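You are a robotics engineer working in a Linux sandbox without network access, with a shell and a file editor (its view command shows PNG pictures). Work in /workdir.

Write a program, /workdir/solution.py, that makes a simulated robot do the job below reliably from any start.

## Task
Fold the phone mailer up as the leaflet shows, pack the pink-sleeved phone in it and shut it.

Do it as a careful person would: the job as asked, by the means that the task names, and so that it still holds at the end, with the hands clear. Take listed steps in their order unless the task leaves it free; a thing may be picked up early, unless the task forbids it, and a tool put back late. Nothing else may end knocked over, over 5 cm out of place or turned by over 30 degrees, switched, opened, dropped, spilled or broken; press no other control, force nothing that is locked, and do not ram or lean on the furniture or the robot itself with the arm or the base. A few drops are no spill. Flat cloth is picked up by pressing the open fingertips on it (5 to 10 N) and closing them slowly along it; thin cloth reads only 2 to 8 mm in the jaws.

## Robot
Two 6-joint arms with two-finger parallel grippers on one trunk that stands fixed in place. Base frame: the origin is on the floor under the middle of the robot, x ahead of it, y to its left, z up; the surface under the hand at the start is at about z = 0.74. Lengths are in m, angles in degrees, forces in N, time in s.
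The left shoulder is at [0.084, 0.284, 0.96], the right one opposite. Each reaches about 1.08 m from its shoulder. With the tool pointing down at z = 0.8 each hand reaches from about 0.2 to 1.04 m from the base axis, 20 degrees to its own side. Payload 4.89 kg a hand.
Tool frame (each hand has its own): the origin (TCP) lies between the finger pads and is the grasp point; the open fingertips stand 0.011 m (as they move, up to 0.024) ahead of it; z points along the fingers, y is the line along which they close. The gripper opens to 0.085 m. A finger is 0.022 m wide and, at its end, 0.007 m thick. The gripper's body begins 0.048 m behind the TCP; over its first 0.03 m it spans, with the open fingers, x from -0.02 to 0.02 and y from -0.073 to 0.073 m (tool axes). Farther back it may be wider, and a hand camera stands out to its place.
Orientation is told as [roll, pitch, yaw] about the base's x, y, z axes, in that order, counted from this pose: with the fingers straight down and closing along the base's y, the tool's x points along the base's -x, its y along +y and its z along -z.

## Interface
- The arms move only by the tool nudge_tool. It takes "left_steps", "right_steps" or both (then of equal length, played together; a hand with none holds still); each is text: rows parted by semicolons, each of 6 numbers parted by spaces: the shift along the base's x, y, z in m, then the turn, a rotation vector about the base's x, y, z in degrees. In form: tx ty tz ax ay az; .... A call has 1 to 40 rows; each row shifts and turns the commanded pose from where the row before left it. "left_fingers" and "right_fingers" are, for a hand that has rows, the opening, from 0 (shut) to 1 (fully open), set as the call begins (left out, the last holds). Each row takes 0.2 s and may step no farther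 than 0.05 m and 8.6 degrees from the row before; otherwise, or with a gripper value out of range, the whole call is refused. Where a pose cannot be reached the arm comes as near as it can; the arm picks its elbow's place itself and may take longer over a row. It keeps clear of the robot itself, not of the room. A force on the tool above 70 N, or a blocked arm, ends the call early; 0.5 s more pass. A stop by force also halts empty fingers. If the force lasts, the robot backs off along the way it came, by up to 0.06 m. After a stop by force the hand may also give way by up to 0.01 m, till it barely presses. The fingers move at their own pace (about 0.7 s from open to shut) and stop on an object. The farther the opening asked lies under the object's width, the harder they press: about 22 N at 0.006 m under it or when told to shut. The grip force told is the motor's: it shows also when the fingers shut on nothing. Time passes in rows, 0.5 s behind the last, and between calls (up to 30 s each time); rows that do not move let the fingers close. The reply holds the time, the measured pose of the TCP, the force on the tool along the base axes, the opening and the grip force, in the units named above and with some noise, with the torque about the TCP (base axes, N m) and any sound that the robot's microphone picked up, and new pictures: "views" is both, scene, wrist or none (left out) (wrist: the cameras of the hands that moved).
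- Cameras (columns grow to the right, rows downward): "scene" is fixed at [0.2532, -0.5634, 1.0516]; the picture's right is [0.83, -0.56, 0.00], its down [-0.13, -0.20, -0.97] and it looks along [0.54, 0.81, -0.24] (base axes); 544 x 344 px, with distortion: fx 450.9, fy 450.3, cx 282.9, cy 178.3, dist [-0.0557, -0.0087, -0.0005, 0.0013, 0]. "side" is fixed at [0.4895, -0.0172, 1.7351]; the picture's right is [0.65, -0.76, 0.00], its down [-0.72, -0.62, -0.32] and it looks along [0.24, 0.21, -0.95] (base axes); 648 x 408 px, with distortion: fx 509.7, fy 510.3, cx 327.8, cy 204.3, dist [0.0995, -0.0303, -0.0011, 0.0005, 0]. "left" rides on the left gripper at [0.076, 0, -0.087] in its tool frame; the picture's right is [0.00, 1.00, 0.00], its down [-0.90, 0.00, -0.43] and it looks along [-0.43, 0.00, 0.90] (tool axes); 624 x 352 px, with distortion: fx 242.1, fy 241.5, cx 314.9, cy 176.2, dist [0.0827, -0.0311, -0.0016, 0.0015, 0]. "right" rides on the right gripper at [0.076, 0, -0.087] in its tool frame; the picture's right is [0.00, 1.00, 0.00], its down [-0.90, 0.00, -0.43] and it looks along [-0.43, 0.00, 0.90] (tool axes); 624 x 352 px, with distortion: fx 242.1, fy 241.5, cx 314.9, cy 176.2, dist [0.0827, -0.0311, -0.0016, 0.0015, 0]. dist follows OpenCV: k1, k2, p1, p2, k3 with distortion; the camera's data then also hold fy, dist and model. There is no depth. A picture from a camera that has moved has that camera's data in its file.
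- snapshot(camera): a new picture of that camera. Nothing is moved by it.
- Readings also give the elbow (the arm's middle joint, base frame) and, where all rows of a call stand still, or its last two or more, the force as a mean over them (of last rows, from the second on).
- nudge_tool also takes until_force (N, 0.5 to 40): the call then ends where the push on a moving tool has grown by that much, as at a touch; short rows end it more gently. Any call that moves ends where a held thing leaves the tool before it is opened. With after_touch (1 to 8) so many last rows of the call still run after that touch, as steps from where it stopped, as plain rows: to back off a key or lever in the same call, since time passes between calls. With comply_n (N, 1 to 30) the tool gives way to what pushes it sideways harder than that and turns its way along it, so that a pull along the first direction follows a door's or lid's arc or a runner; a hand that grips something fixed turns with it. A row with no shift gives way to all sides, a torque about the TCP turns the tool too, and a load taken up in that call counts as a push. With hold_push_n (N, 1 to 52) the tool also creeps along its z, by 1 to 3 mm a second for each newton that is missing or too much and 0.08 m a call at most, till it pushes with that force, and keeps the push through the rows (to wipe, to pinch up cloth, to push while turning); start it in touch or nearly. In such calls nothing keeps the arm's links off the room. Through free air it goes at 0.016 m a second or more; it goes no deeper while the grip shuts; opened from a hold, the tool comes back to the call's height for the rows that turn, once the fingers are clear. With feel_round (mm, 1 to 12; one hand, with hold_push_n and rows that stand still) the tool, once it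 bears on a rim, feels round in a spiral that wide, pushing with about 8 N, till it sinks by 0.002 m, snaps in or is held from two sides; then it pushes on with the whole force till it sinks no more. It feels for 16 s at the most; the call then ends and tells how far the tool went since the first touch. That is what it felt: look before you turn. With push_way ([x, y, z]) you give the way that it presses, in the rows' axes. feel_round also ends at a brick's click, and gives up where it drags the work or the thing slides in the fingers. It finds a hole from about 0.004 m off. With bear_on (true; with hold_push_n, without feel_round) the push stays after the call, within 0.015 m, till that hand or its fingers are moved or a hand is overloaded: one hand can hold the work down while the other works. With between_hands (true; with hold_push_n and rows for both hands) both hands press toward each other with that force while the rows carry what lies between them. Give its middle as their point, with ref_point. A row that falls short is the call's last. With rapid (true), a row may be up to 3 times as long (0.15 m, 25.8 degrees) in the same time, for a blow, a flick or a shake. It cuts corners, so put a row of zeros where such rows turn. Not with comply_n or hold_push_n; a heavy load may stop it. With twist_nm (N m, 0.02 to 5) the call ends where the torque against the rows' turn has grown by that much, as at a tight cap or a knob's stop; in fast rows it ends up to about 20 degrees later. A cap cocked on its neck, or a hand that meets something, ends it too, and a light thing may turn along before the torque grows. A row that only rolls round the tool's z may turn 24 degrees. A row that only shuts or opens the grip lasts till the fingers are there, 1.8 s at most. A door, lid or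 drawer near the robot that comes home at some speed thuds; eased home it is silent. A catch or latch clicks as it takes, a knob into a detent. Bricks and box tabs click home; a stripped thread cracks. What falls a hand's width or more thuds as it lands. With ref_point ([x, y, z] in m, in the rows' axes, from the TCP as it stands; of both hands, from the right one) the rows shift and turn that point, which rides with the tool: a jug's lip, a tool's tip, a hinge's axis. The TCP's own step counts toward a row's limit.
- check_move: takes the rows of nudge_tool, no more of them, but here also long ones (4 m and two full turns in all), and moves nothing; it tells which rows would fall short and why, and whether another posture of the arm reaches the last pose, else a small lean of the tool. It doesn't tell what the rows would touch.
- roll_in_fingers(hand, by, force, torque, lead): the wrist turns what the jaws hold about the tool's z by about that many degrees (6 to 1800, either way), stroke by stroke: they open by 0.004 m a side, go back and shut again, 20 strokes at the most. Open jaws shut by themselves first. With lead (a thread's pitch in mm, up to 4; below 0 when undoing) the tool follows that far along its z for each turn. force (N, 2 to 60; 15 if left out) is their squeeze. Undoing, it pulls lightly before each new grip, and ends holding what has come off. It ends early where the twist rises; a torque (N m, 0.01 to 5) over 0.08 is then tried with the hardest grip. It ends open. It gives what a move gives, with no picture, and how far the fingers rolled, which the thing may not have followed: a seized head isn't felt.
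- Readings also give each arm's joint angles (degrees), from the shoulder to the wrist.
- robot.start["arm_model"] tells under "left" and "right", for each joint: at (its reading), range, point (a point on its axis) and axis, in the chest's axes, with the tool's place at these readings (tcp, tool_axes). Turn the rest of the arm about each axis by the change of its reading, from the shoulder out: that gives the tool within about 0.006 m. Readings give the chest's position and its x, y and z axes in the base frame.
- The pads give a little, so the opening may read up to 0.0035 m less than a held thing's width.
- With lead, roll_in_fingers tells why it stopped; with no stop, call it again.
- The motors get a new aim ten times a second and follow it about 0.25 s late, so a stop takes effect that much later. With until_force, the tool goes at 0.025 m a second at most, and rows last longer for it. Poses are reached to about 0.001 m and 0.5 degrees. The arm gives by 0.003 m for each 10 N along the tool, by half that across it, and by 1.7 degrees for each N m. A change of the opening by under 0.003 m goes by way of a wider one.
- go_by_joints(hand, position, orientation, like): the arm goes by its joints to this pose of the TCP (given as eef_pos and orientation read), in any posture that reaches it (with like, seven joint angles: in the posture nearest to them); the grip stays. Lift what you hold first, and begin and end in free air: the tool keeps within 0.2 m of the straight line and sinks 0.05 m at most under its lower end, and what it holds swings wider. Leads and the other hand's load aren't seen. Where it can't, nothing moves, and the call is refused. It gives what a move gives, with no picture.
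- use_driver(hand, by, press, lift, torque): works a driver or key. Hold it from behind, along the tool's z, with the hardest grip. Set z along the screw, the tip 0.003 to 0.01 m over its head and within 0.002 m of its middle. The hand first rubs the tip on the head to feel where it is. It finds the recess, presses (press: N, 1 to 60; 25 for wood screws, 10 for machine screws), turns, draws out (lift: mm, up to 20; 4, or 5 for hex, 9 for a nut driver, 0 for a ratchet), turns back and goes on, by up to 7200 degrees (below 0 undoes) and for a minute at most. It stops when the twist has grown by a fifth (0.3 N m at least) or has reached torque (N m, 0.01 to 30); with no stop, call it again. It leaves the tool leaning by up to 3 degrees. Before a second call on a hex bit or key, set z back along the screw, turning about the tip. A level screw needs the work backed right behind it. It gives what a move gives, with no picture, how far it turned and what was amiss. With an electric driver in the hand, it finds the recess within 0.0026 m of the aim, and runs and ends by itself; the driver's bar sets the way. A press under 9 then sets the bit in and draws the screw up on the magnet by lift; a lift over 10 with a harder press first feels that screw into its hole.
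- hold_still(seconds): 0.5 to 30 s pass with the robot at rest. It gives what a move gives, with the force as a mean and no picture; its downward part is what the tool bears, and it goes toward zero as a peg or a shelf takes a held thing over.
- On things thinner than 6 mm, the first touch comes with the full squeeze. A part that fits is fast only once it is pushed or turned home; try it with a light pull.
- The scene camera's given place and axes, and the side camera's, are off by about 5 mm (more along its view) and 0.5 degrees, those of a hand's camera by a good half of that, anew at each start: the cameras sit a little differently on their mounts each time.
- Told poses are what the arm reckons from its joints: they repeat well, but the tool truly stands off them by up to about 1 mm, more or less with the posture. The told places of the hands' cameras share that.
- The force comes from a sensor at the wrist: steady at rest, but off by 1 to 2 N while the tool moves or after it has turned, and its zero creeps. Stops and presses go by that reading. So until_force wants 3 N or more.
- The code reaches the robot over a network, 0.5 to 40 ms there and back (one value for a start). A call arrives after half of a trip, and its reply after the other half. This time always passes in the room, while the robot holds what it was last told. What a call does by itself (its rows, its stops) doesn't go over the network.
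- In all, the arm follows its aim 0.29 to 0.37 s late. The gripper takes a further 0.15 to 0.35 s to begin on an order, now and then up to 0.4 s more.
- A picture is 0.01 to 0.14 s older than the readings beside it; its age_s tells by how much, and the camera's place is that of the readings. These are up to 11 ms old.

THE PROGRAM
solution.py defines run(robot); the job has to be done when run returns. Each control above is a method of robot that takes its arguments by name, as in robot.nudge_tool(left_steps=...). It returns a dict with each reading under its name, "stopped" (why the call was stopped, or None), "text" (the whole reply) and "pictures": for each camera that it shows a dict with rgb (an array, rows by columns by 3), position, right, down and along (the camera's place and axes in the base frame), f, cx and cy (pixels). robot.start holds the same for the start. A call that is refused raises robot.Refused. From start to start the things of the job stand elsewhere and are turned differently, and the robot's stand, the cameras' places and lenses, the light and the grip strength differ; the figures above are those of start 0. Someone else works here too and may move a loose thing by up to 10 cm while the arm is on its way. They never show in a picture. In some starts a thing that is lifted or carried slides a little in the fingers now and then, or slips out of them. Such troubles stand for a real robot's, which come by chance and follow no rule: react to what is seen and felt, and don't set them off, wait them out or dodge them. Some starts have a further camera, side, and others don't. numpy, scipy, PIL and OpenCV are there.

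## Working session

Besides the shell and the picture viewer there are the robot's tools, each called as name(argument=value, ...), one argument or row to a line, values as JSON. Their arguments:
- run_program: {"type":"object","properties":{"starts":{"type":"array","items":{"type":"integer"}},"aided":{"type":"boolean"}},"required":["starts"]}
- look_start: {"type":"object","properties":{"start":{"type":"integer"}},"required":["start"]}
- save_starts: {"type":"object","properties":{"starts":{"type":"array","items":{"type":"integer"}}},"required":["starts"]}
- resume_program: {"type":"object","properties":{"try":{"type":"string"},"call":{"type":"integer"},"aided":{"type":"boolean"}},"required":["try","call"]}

Start 0 reads:
time_s: 0.0
left_eef_pos: [0.6335, 0.3854, 0.9933]
left_orientation: [0.0, 0.0, -0.1]
left_ft_force: [0.0, 0.0, 0.0]
left_wrist_torque: [0.0, 0.0, 0.0]
left_opening: 0.0853
left_finger_force: 0.1
left_joint angles: [-10.1, 12.5, 0.0, 98.3, 110.8, 90.0, -10.1]
left_elbow: [0.152, 0.4291, 1.3749]
right_eef_pos: [0.6274, -0.1348, 0.9882]
right_orientation: [0.0, 0.0, -0.1]
right_ft_force: [0.0, 0.0, 0.0]
right_wrist_torque: [0.0, 0.0, 0.0]
right_opening: 0.0853
right_finger_force: 0.1
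right_joint angles: [14.5, 20.7, 0.0, 88.3, 109.0, 90.0, 14.5]
right_elbow: [0.2029, -0.376, 1.3582]
chest position: [0.0001, 0.0, 0.9602]
chest axes: [[1.0, -0.0004, 0.0], [0.0004, 1.0, 0.0], [0.0, 0.0, 1.0]]
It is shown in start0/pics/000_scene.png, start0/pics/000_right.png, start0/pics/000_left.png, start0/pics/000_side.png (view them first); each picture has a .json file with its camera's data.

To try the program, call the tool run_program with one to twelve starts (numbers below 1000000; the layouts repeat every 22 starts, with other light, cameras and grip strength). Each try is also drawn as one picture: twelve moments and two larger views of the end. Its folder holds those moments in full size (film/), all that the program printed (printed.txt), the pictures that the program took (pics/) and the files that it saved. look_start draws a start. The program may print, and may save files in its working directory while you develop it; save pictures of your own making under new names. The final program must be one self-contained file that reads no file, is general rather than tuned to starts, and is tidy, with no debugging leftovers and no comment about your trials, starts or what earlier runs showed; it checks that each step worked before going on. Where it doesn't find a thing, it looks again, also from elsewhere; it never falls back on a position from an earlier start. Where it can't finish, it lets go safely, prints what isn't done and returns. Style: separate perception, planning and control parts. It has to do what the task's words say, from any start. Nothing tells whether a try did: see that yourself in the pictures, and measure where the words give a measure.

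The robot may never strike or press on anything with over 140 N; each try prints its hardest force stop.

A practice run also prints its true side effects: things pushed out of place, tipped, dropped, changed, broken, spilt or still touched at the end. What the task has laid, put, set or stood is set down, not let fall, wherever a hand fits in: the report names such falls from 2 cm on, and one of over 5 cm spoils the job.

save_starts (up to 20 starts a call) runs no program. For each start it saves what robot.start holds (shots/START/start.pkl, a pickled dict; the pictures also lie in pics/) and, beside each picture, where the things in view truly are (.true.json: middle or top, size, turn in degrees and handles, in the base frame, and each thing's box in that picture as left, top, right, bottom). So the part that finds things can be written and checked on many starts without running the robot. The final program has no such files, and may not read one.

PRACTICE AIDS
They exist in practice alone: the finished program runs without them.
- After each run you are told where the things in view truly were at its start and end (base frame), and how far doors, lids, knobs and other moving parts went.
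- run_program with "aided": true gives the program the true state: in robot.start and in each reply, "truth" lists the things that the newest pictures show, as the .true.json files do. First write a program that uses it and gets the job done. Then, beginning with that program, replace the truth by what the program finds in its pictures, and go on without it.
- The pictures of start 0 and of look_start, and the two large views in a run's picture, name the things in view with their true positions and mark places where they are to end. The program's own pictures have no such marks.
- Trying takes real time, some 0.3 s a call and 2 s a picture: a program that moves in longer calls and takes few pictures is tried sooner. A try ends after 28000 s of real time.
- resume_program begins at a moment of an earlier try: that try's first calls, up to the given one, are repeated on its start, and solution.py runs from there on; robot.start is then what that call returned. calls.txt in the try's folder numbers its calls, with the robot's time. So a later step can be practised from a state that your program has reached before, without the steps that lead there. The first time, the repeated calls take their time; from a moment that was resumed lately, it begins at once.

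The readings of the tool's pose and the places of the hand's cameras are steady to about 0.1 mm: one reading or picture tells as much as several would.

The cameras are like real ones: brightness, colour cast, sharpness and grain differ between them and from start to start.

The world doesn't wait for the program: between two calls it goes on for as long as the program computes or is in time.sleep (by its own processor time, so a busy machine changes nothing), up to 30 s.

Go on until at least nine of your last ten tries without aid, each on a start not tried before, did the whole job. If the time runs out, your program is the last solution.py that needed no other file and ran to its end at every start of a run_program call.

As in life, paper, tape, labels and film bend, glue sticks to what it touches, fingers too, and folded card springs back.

```bash
cd /workdir; ls -laR . | head -50; for f in start0/pics/*.json; do echo $f; cat $f; echo; done; nproc; free -g
```

```text
.:
total 16
drwxr-xr-x  4 agent agent 4096 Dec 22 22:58 .
drwxr-xr-x 22 root  root  4096 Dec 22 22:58 ..
drwxr-xr-x  2 agent agent 4096 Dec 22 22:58 pics
drwxr-xr-x  3 agent agent 4096 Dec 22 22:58 start0

./pics:
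total 8
drwxr-xr-x 2 agent agent 4096 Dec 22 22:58 .
drwxr-xr-x 4 agent agent 4096 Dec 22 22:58 ..

./start0:
total 12
drwxr-xr-x 3 agent agent 4096 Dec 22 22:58 .
drwxr-xr-x 4 agent agent 4096 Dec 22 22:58 ..
drwxr-xr-x 2 agent agent 4096 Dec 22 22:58 pics

./start0/pics:
total 1248
drwxr-xr-x 2 agent agent   4096 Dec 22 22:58 .
drwxr-xr-x 3 agent agent   4096 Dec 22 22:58 ..
-rw-r--r-- 1 agent agent    274 Jan  1  1970 000_left.json
-rw-r--r-- 1 agent agent 262496 Jan  1  1970 000_left.png
-rw-r--r-- 1 agent agent    276 Jan  1  1970 000_right.json
-rw-r--r-- 1 agent agent 275759 Jan  1  1970 000_right.png
-rw-r--r-- 1 agent agent    277 Jan  1  1970 000_scene.json
-rw-r--r-- 1 agent agent 282939 Jan  1  1970 000_scene.png
-rw-r--r-- 1 agent agent    278 Jan  1  1970 000_side.json
-rw-r--r-- 1 agent agent 421298 Jan  1  1970 000_side.png
start0/pics/000_left.json
{"position": [0.5571, 0.3853, 1.0799], "right": [0.0019, 1.0, -0.0012], "down": [0.903, -0.0013, 0.4296], "along": [0.4296, -0.0019, -0.903], "f": 242.1, "cx": 314.9, "cy": 176.2, "fy": 241.5, "dist": [0.0827, -0.0311, -0.0016, 0.0015, 0], "model": "radial", "age_s": 0.032}
start0/pics/000_right.json
{"position": [0.551, -0.1355, 1.0756], "right": [0.0018, 1.0, -0.0004], "down": [0.9029, -0.0014, 0.4298], "along": [0.4298, -0.0011, -0.9029], "f": 242.1, "cx": 314.9, "cy": 176.2, "fy": 241.5, "dist": [0.0827, -0.0311, -0.0016, 0.0015, 0], "model": "radial", "age_s": 0.031}
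start0/pics/000_scene.json
{"position": [0.2532, -0.5634, 1.0516], "right": [0.8319, -0.555, 0.0], "down": [-0.1326, -0.1988, -0.971], "along": [0.5389, 0.8078, -0.2389], "f": 450.9, "cx": 282.9, "cy": 178.3, "fy": 450.3, "dist": [-0.0557, -0.0087, -0.0005, 0.0013, 0], "model": "radial", "age_s": 0.024}
start0/pics/000_side.json
{"position": [0.4895, -0.0172, 1.7351], "right": [0.6548, -0.7558, 0.0], "down": [-0.7172, -0.6213, -0.3154], "along": [0.2384, 0.2065, -0.9489], "f": 509.7, "cx": 327.8, "cy": 204.3, "fy": 510.3, "dist": [0.0995, -0.0303, -0.0011, 0.0005, 0], "model": "radial", "age_s": 0.048}
2
               total        used        free      shared  buff/cache   available
Mem:               3           0           3           0           0           3
Swap:              0           0           0
```

View /workdir/start0/pics/000_scene.png

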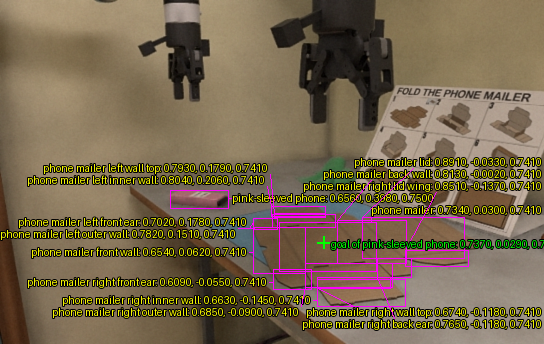

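View /workdir/start0/pics/000_right.png

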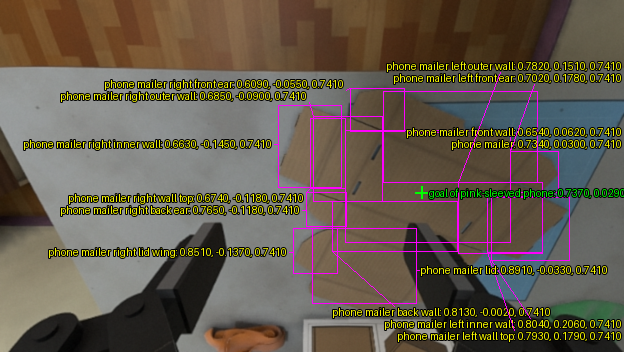

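View /workdir/start0/pics/000_left.png

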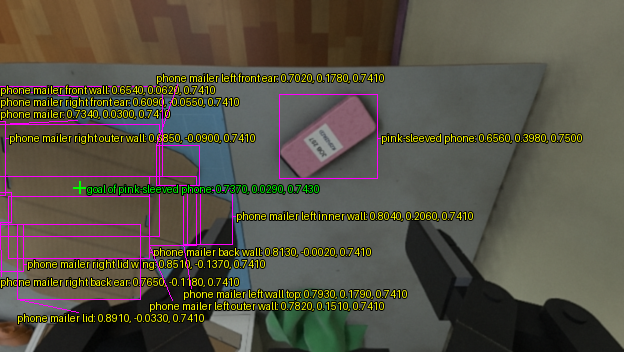

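View /workdir/start0/pics/000_side.png

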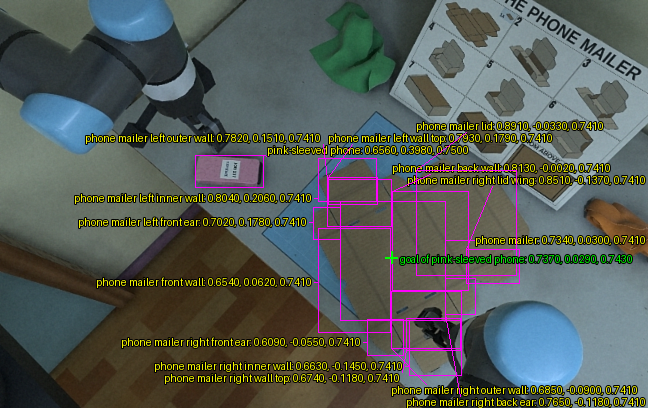

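save_starts(
  starts=[0,1,2,3,4,5,6,7,8,9,10,11,12,13,14,15,16,17,18,19],
)

```text
shots/0: start.pkl, pics/000_scene.true.json, pics/000_right.true.json, pics/000_left.true.json, pics/000_side.true.json
shots/1: start.pkl, pics/000_scene.true.json, pics/000_right.true.json, pics/000_left.true.json, pics/000_side.true.json
shots/2: start.pkl, pics/000_scene.true.json, pics/000_right.true.json, pics/000_left.true.json, pics/000_side.true.json
shots/3: start.pkl, pics/000_scene.true.json, pics/000_right.true.json, pics/000_left.true.json, pics/000_side.true.json
shots/4: start.pkl, pics/000_scene.true.json, pics/000_right.true.json, pics/000_left.true.json, pics/000_side.true.json
shots/5: start.pkl, pics/000_scene.true.json, pics/000_right.true.json, pics/000_left.true.json, pics/000_side.true.json
shots/6: start.pkl, pics/000_scene.true.json, pics/000_right.true.json, pics/000_left.true.json, pics/000_side.true.json
shots/7: start.pkl, pics/000_scene.true.json, pics/000_right.true.json, pics/000_left.true.json, pics/000_side.true.json
shots/8: start.pkl, pics/000_scene.true.json, pics/000_right.true.json, pics/000_left.true.json, pics/000_side.true.json
shots/9: start.pkl, pics/000_scene.true.json, pics/000_right.true.json, pics/000_left.true.json, pics/000_side.true.json
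shots/10: start.pkl, pics/000_scene.true.json, pics/000_right.true.json, pics/000_left.true.json, pics/000_side.true.json
shots/11: start.pkl, pics/000_scene.true.json, pics/000_right.true.json, pics/000_left.true.json, pics/000_side.true.json
shots/12: start.pkl, pics/000_scene.true.json, pics/000_right.true.json, pics/000_left.true.json, pics/000_side.true.json
shots/13: start.pkl, pics/000_scene.true.json, pics/000_right.true.json, pics/000_left.true.json, pics/000_side.true.json
shots/14: start.pkl, pics/000_scene.true.json, pics/000_right.true.json, pics/000_left.true.json, pics/000_side.true.json
shots/15: start.pkl, pics/000_scene.true.json, pics/000_right.true.json, pics/000_left.true.json, pics/000_side.true.json
shots/16: start.pkl, pics/000_scene.true.json, pics/000_right.true.json, pics/000_left.true.json, pics/000_side.true.json
shots/17: start.pkl, pics/000_scene.true.json, pics/000_right.true.json, pics/000_left.true.json, pics/000_side.true.json
shots/18: start.pkl, pics/000_scene.true.json, pics/000_right.true.json, pics/000_left.true.json, pics/000_side.true.json
shots/19: start.pkl, pics/000_scene.true.json, pics/000_right.true.json, pics/000_left.true.json, pics/000_side.true.json
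```

```bash
cd /workdir; ls shots/0 shots/0/pics; python3 -c "
import json
for c in ['side','scene']:
    d=json.load(open(f'shots/0/pics/000_{c}.true.json'))
    print(type(d))
    for t in (d if isinstance(d,list) else d.items()): print(t)
"; python3 -c "
import pickle
d=pickle.load(open('shots/0/start.pkl','rb'))
for k,v in d.items():
    if k=='pictures':
        for c,p in v.items(): print(c,{a:(b if a!='rgb' else b.shape) for a,b in p.items()})
    else: print(k,v)
"; python3 -V; pip list 2>/dev/null
```

```text
shots/0:
pics
start.pkl

shots/0/pics:
000_left.json
000_left.png
000_left.true.json
000_right.json
000_right.png
000_right.true.json
000_scene.json
000_scene.png
000_scene.true.json
000_side.json
000_side.png
000_side.true.json
<class 'dict'>
('time_s', 0.0)
('things', [{'name': 'phone mailer', 'centre': [0.734, 0.03, 0.741], 'size': [0.206, 0.118, 0.003], 'yaw': -112.0, 'tilt': 0, 'foot_top_z': [0.74, 0.743], 'box': [340, 201, 445, 320]}, {'name': 'pink-sleeved phone', 'centre': [0.656, 0.398, 0.75], 'size': [0.056, 0.134, 0.021], 'yaw': -143.0, 'tilt': 0, 'foot_top_z': [0.74, 0.761], 'box': [195, 155, 263, 187]}, {'name': 'phone mailer inside', 'top': [0.737, 0.029, 0.743], 'size': [0.162, 0.091], 'yaw': -112.0}, {'name': 'phone mailer right inner wall', 'centre': [0.663, -0.145, 0.741], 'handles': [[0.656, -0.162, 0.741]], 'moves': 'turns', 'axis': [-0.93, 0.37, 0.0], 'pivot': [0.673, -0.121, 0.741], 'now': 0.0, 'shut_open': [90.0, 0.0], 'box': [409, 320, 461, 375]}, {'name': 'phone mailer right wall top', 'centre': [0.674, -0.118, 0.741], 'moves': 'turns', 'axis': [-0.93, 0.37, 0.0], 'pivot': [0.675, -0.115, 0.741], 'now': 0.0, 'shut_open': [90.0, 0.0], 'box': [406, 318, 460, 350]}, {'name': 'phone mailer right outer wall', 'centre': [0.685, -0.09, 0.741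], 'moves': 'turns', 'axis': [-0.93, 0.37, 0.0], 'pivot': [0.695, -0.066, 0.741], 'now': -0.0, 'shut_open': [90.0, 0.0], 'box': [391, 291, 461, 348]}, {'name': 'phone mailer right front ear', 'centre': [0.609, -0.055, 0.741], 'handles': [[0.604, -0.076, 0.741]], 'moves': 'turns', 'axis': [-0.93, 0.37, 0.0], 'pivot': [0.616, -0.03, 0.741], 'now': -0.0, 'shut_open': [90.0, 0.0], 'box': [367, 319, 403, 355]}, {'name': 'phone mailer right back ear', 'centre': [0.765, -0.118, 0.741], 'handles': [[0.753, -0.136, 0.741]], 'moves': 'turns', 'axis': [-0.93, 0.37, 0.0], 'pivot': [0.776, -0.095, 0.741], 'now': 0.0, 'shut_open': [90.0, 0.0], 'box': [445, 278, 475, 314]}, {'name': 'phone mailer front wall', 'centre': [0.654, 0.062, 0.741], 'moves': 'turns', 'axis': [0.37, 0.93, 0.0], 'pivot': [0.679, 0.052, 0.741], 'now': 0.0, 'shut_open': [90.0, 0.0], 'box': [318, 228, 390, 332]}, {'name': 'phone mailer right lid wing', 'centre': [0.851, -0.137, 0.741], 'handles': [[0.857, -0.157, 0.741]], 'moves': 'turns', 'axis': [-0.93, 0.37, 0.0], 'pivot': [0.855, -0.118, 0.741], 'now': 0.0, 'shut_open': [90.0, 0.0], 'box': [466, 249, 519, 283]}, {'name': 'phone mailer left front ear', 'centre': [0.702, 0.178, 0.741], 'handles': [[0.714, 0.196, 0.741]], 'moves': 'turns', 'axis': [0.93, -0.37, 0.0], 'pivot': [0.691, 0.155, 0.741], 'now': -0.0, 'shut_open': [90.0, 0.0], 'box': [313, 207, 340, 239]}, {'name': 'phone mailer back wall', 'centre': [0.813, -0.002, 0.741], 'moves': 'turns', 'axis': [-0.37, -0.93, 0.0], 'pivot': [0.788, 0.008, 0.741], 'now': -0.0, 'shut_open': [90.0, 0.0], 'box': [392, 191, 468, 290]}, {'name': 'phone mailer left inner wall', 'centre': [0.804, 0.206, 0.741], 'handles': [[0.811, 0.223, 0.741]], 'moves': 'turns', 'axis': [0.93, -0.37, 0.0], 'pivot': [0.794, 0.182, 0.741],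 'now': 0.0, 'shut_open': [90.0, 0.0], 'box': [318, 158, 376, 201]}, {'name': 'phone mailer left wall top', 'centre': [0.793, 0.179, 0.741], 'moves': 'turns', 'axis': [0.93, -0.37, 0.0], 'pivot': [0.792, 0.175, 0.741], 'now': 0.0, 'shut_open': [90.0, 0.0], 'box': [328, 177, 377, 204]}, {'name': 'phone mailer left outer wall', 'centre': [0.782, 0.151, 0.741], 'moves': 'turns', 'axis': [0.93, -0.37, 0.0], 'pivot': [0.772, 0.126, 0.741], 'now': -0.0, 'shut_open': [90.0, 0.0], 'box': [327, 179, 391, 226]}, {'name': 'phone mailer lid', 'centre': [0.891, -0.033, 0.741], 'moves': 'turns', 'axis': [-0.37, -0.93, 0.0], 'pivot': [0.838, -0.011, 0.741], 'now': -0.0, 'shut_open': [90.0, 0.0], 'box': [416, 170, 516, 275]}])
<class 'dict'>
('time_s', 0.0)
('things', [{'name': 'phone mailer', 'centre': [0.734, 0.03, 0.741], 'size': [0.206, 0.118, 0.003], 'yaw': -112.0, 'tilt': 0, 'foot_top_z': [0.74, 0.743], 'box': [279, 222, 376, 271]}, {'name': 'pink-sleeved phone', 'centre': [0.656, 0.398, 0.75], 'size': [0.056, 0.134, 0.021], 'yaw': -143.0, 'tilt': 0, 'foot_top_z': [0.74, 0.761], 'box': [170, 190, 228, 208]}, {'name': 'phone mailer inside', 'top': [0.737, 0.029, 0.743], 'size': [0.162, 0.091], 'yaw': -112.0}, {'name': 'phone mailer right inner wall', 'centre': [0.663, -0.145, 0.741], 'handles': [[0.656, -0.162, 0.741]], 'moves': 'turns', 'axis': [-0.93, 0.37, 0.0], 'pivot': [0.673, -0.121, 0.741], 'now': 0.0, 'shut_open': [90.0, 0.0], 'box': [317, 279, 405, 306]}, {'name': 'phone mailer right wall top', 'centre': [0.674, -0.118, 0.741], 'moves': 'turns', 'axis': [-0.93, 0.37, 0.0], 'pivot': [0.675, -0.115, 0.741], 'now': 0.0, 'shut_open': [90.0, 0.0], 'box': [317, 277, 390, 288]}, {'name': 'phone mailer right outer wall', 'centre': [0.685, -0.09, 0.741], 'moves': 'turns', 'axis': [-0.93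, 0.37, 0.0], 'pivot': [0.695, -0.066, 0.741], 'now': -0.0, 'shut_open': [90.0, 0.0], 'box': [305, 263, 392, 287]}, {'name': 'phone mailer right front ear', 'centre': [0.609, -0.055, 0.741], 'handles': [[0.604, -0.076, 0.741]], 'moves': 'turns', 'axis': [-0.93, 0.37, 0.0], 'pivot': [0.616, -0.03, 0.741], 'now': -0.0, 'shut_open': [90.0, 0.0], 'box': [273, 269, 311, 289]}, {'name': 'phone mailer right back ear', 'centre': [0.765, -0.118, 0.741], 'handles': [[0.753, -0.136, 0.741]], 'moves': 'turns', 'axis': [-0.93, 0.37, 0.0], 'pivot': [0.776, -0.095, 0.741], 'now': 0.0, 'shut_open': [90.0, 0.0], 'box': [377, 258, 411, 277]}, {'name': 'phone mailer front wall', 'centre': [0.654, 0.062, 0.741], 'moves': 'turns', 'axis': [0.37, 0.93, 0.0], 'pivot': [0.679, 0.052, 0.741], 'now': 0.0, 'shut_open': [90.0, 0.0], 'box': [253, 227, 305, 273]}, {'name': 'phone mailer right lid wing', 'centre': [0.851, -0.137, 0.741], 'handles': [[0.857, -0.157, 0.741]], 'moves': 'turns', 'axis': [-0.93, 0.37, 0.0], 'pivot': [0.855, -0.118, 0.741], 'now': 0.0, 'shut_open': [90.0, 0.0], 'box': [405, 250, 468, 266]}, {'name': 'phone mailer left front ear', 'centre': [0.702, 0.178, 0.741], 'handles': [[0.714, 0.196, 0.741]], 'moves': 'turns', 'axis': [0.93, -0.37, 0.0], 'pivot': [0.691, 0.155, 0.741], 'now': -0.0, 'shut_open': [90.0, 0.0], 'box': [253, 218, 277, 229]}, {'name': 'phone mailer back wall', 'centre': [0.813, -0.002, 0.741], 'moves': 'turns', 'axis': [-0.37, -0.93, 0.0], 'pivot': [0.788, 0.008, 0.741], 'now': -0.0, 'shut_open': [90.0, 0.0], 'box': [337, 220, 406, 263]}, {'name': 'phone mailer left inner wall', 'centre': [0.804, 0.206, 0.741], 'handles': [[0.811, 0.223, 0.741]], 'moves': 'turns', 'axis': [0.93, -0.37, 0.0], 'pivot': [0.794, 0.182, 0.741], 'now': 0.0, 'shut_open': [90.0, 0.0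], 'box': [271, 206, 325, 216]}, {'name': 'phone mailer left wall top', 'centre': [0.793, 0.179, 0.741], 'moves': 'turns', 'axis': [0.93, -0.37, 0.0], 'pivot': [0.792, 0.175, 0.741], 'now': 0.0, 'shut_open': [90.0, 0.0], 'box': [274, 213, 325, 217]}, {'name': 'phone mailer left outer wall', 'centre': [0.782, 0.151, 0.741], 'moves': 'turns', 'axis': [0.93, -0.37, 0.0], 'pivot': [0.772, 0.126, 0.741], 'now': -0.0, 'shut_open': [90.0, 0.0], 'box': [272, 214, 335, 227]}, {'name': 'phone mailer lid', 'centre': [0.891, -0.033, 0.741], 'moves': 'turns', 'axis': [-0.37, -0.93, 0.0], 'pivot': [0.838, -0.011, 0.741], 'now': -0.0, 'shut_open': [90.0, 0.0], 'box': [362, 217, 464, 258]}])
stopped None
text time_s: 0.0
left_eef_pos: [0.6335, 0.3854, 0.9933]
left_orientation: [0.0, 0.0, -0.1]
left_ft_force: [0.0, 0.0, 0.0]
left_wrist_torque: [0.0, 0.0, 0.0]
left_opening: 0.0853
left_finger_force: 0.1
left_joint angles: [-10.1, 12.5, 0.0, 98.3, 110.8, 90.0, -10.1]
left_elbow: [0.152, 0.4291, 1.3749]
right_eef_pos: [0.6274, -0.1348, 0.9882]
right_orientation: [0.0, 0.0, -0.1]
right_ft_force: [0.0, 0.0, 0.0]
right_wrist_torque: [0.0, 0.0, 0.0]
right_opening: 0.0853
right_finger_force: 0.1
right_joint angles: [14.5, 20.7, 0.0, 88.3, 109.0, 90.0, 14.5]
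right_elbow: [0.2029, -0.376, 1.3582]
chest position: [0.0001, 0.0, 0.9602]
chest axes: [[1.0, -0.0004, 0.0], [0.0004, 1.0, 0.0], [0.0, 0.0, 1.0]]
time_s 0.0
left_eef_pos [0.6335, 0.3854, 0.9933]
left_orientation [0.0, 0.0, -0.1]
left_ft_force [0.0, 0.0, 0.0]
left_wrist_torque [0.0, 0.0, 0.0]
left_opening 0.0853
left_finger_force 0.1
left_joint angles [-10.1, 12.5, 0.0, 98.3, 110.8, 90.0, -10.1]
left_elbow [0.152, 0.4291, 1.3749]
right_eef_pos [0.6274, -0.1348, 0.9882]
right_orientation [0.0, 0.0, -0.1]
right_ft_force [0.0, 0.0, 0.0]
right_wrist_torque [0.0, 0.0, 0.0]
right_opening 0.0853
right_finger_force 0.1
right_joint angles [14.5, 20.7, 0.0, 88.3, 109.0, 90.0, 14.5]
right_elbow [0.2029, -0.376, 1.3582]
chest position [0.0001, 0.0, 0.9602]
chest axes [[1.0, -0.0004, 0.0], [0.0004, 1.0, 0.0], [0.0, 0.0, 1.0]]
scene {'position': array([ 0.2532, -0.5634,  1.0516]), 'right': array([ 0.8319, -0.555 ,  0.    ]), 'down': array([-0.1326, -0.1988, -0.971 ]), 'along': array([ 0.5389,  0.8078, -0.2389]), 'f': 450.9, 'cx': 282.9, 'cy': 178.3, 'fy': 450.3, 'dist': array([-0.0557, -0.0087, -0.0005,  0.0013,  0.    ]), 'model': 'radial', 'age_s': 0.024, 'rgb': (344, 544, 3)}
right {'position': array([ 0.551 , -0.1355,  1.0756]), 'right': array([ 1.8e-03,  1.0e+00, -4.0e-04]), 'down': array([ 0.9029, -0.0014,  0.4298]), 'along': array([ 0.4298, -0.0011, -0.9029]), 'f': 242.1, 'cx': 314.9, 'cy': 176.2, 'fy': 241.5, 'dist': array([ 0.0827, -0.0311, -0.0016,  0.0015,  0.    ]), 'model': 'radial', 'age_s': 0.031, 'rgb': (352, 624, 3)}
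left {'position': array([0.5571, 0.3853, 1.0799]), 'right': array([ 0.0019,  1.    , -0.0012]), 'down': array([ 0.903 , -0.0013,  0.4296]), 'along': array([ 0.4296, -0.0019, -0.903 ]), 'f': 242.1, 'cx': 314.9, 'cy': 176.2, 'fy': 241.5, 'dist': array([ 0.0827, -0.0311, -0.0016,  0.0015,  0.    ]), 'model': 'radial', 'age_s': 0.032, 'rgb': (352, 624, 3)}
side {'position': array([ 0.4895, -0.0172,  1.7351]), 'right': array([ 0.6548, -0.7558,  0.    ]), 'down': array([-0.7172, -0.6213, -0.3154]), 'along': array([ 0.2384,  0.2065, -0.9489]), 'f': 509.7, 'cx': 327.8, 'cy': 204.3, 'fy': 510.3, 'dist': array([ 0.0995, -0.0303, -0.0011,  0.0005,  0.    ]), 'model': 'radial', 'age_s': 0.048, 'rgb': (408, 648, 3)}
arm_model {'left': {'at': [-10.08, 12.51, 0.0, 98.33, 110.82, 90.0, -10.11], 'range': [[-170.0, 170.0], [-95.0, 112.0], [0.0, 0.0], [2.0, 164.0], [-66.0, 273.0], [-170.0, 170.0], [-175.0, 175.0]], 'point': [[0.06, 0.42, 0.0], [0.0842, 0.2841, 0.0], [0.0842, 0.2841, 0.0], [0.1518, 0.4292, 0.4149], [0.5126, 0.4934, 0.2755], [0.5348, 0.3683, 0.2755], [0.6332, 0.3858, 0.1755]], 'axis': [[0.0, 0.0, -1.0], [-0.1751, 0.9846, 0.0], [0.0, 0.0, 0.0], [-0.1751, 0.9846, 0.0], [0.1751, -0.9846, 0.0], [0.9846, 0.1751, -0.0003], [0.0002, 0.0001, 1.0]], 'slides': [False, False, False, False, False, False, False], 'tcp': [0.6332, 0.3858, 0.0334], 'tool_axes': [[-1.0, 0.0005, 0.0002], [0.0005, 1.0, -0.0001], [-0.0002, -0.0001, -1.0]]}, 'right': {'at': [14.51, 20.68, 0.0, 88.29, 108.99, 89.97, 14.54], 'range': [[-170.0, 170.0], [-95.0, 112.0], [0.0, 0.0], [2.0, 164.0], [-66.0, 273.0], [-170.0, 170.0], [-175.0, 175.0]], 'point': [[0.06, -0.42, 0.0], [0.0254, -0.2864, 0.0], [0.0254, -0.2864, 0.0], [0.2035, -0.3756, 0.3976], [0.5624, -0.2827, 0.2702], [0.5306, -0.1598, 0.2702], [0.6274, -0.1347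, 0.1702]], 'axis': [[0.0, 0.0, 1.0], [-0.2506, 0.9681, 0.0], [0.0, 0.0, 0.0], [-0.2506, 0.9681, 0.0], [0.2506, -0.9681, 0.0], [-0.9681, -0.2506, -0.0003], [0.0001, 0.0005, -1.0]], 'slides': [False, False, False, False, False, False, False], 'tcp': [0.6274, -0.1346, 0.0282], 'tool_axes': [[-1.0, 0.0005, -0.0001], [0.0005, 1.0, 0.0005], [0.0001, 0.0005, -1.0]]}}
Python 3.13.15
```

save_starts(
  starts=[20,21],
)

```text
shots/20: start.pkl, pics/000_scene.true.json, pics/000_right.true.json, pics/000_left.true.json, pics/000_side.true.json
shots/21: start.pkl, pics/000_scene.true.json, pics/000_right.true.json, pics/000_left.true.json, pics/000_side.true.json
```

```bash
cd /workdir; mkdir -p tmp; python3 -c "
import cv2, numpy as np
print(cv2.__version__, np.__version__)
im=cv2.imread('shots/0/pics/000_side.png')
cv2.imwrite('tmp/a.png',cv2.resize(im[0:230,380:648],None,fx=5,fy=5,interpolation=cv2.INTER_CUBIC))
im=cv2.imread('shots/0/pics/000_scene.png')
cv2.imwrite('tmp/b.png',cv2.resize(im[70:320,230:544],None,fx=4,fy=4,interpolation=cv2.INTER_CUBIC))
import os
ims=[]
for s in range(22):
    p=f'shots/{s}/pics/000_side.png'
    im=cv2.imread(p) if os.path.exists(p) else np.zeros((408,648,3),np.uint8)
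    print(s,im.shape, cv2.imread(f'shots/{s}/pics/000_scene.png').shape, cv2.imread(f'shots/{s}/pics/000_left.png').shape, os.path.exists(p))
    im=cv2.resize(im,(480,300)); cv2.putText(im,str(s),(5,25),0,0.9,(0,255,255),2); ims.append(im)
ims+= [np.zeros_like(ims[0])]*2
cv2.imwrite('tmp/c.png',np.vstack([np.hstack(ims[i:i+4]) for i in range(0,24,4)]))
"
```

```text
4.12.0 2.3.5
0 (408, 648, 3) (344, 544, 3) (352, 624, 3) True
1 (408, 648, 3) (344, 544, 3) (352, 624, 3) True
2 (408, 648, 3) (344, 544, 3) (352, 624, 3) True
3 (408, 648, 3) (344, 544, 3) (352, 624, 3) True
4 (408, 648, 3) (344, 544, 3) (352, 624, 3) True
5 (408, 648, 3) (344, 544, 3) (352, 624, 3) True
6 (408, 648, 3) (344, 544, 3) (352, 624, 3) True
7 (408, 648, 3) (344, 544, 3) (352, 624, 3) True
8 (408, 648, 3) (344, 544, 3) (352, 624, 3) True
9 (408, 648, 3) (344, 544, 3) (352, 624, 3) True
10 (408, 648, 3) (344, 544, 3) (352, 624, 3) True
11 (408, 648, 3) (344, 544, 3) (352, 624, 3) True
12 (408, 648, 3) (344, 544, 3) (352, 624, 3) True
13 (408, 648, 3) (344, 544, 3) (352, 624, 3) True
14 (408, 648, 3) (344, 544, 3) (352, 624, 3) True
15 (408, 648, 3) (344, 544, 3) (352, 624, 3) True
16 (408, 648, 3) (344, 544, 3) (352, 624, 3) True
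17 (408, 648, 3) (344, 544, 3) (352, 624, 3) True
18 (408, 648, 3) (344, 544, 3) (352, 624, 3) True
19 (408, 648, 3) (344, 544, 3) (352, 624, 3) True
20 (408, 648, 3) (344, 544, 3) (352, 624, 3) True
21 (408, 648, 3) (344, 544, 3) (352, 624, 3) True
```

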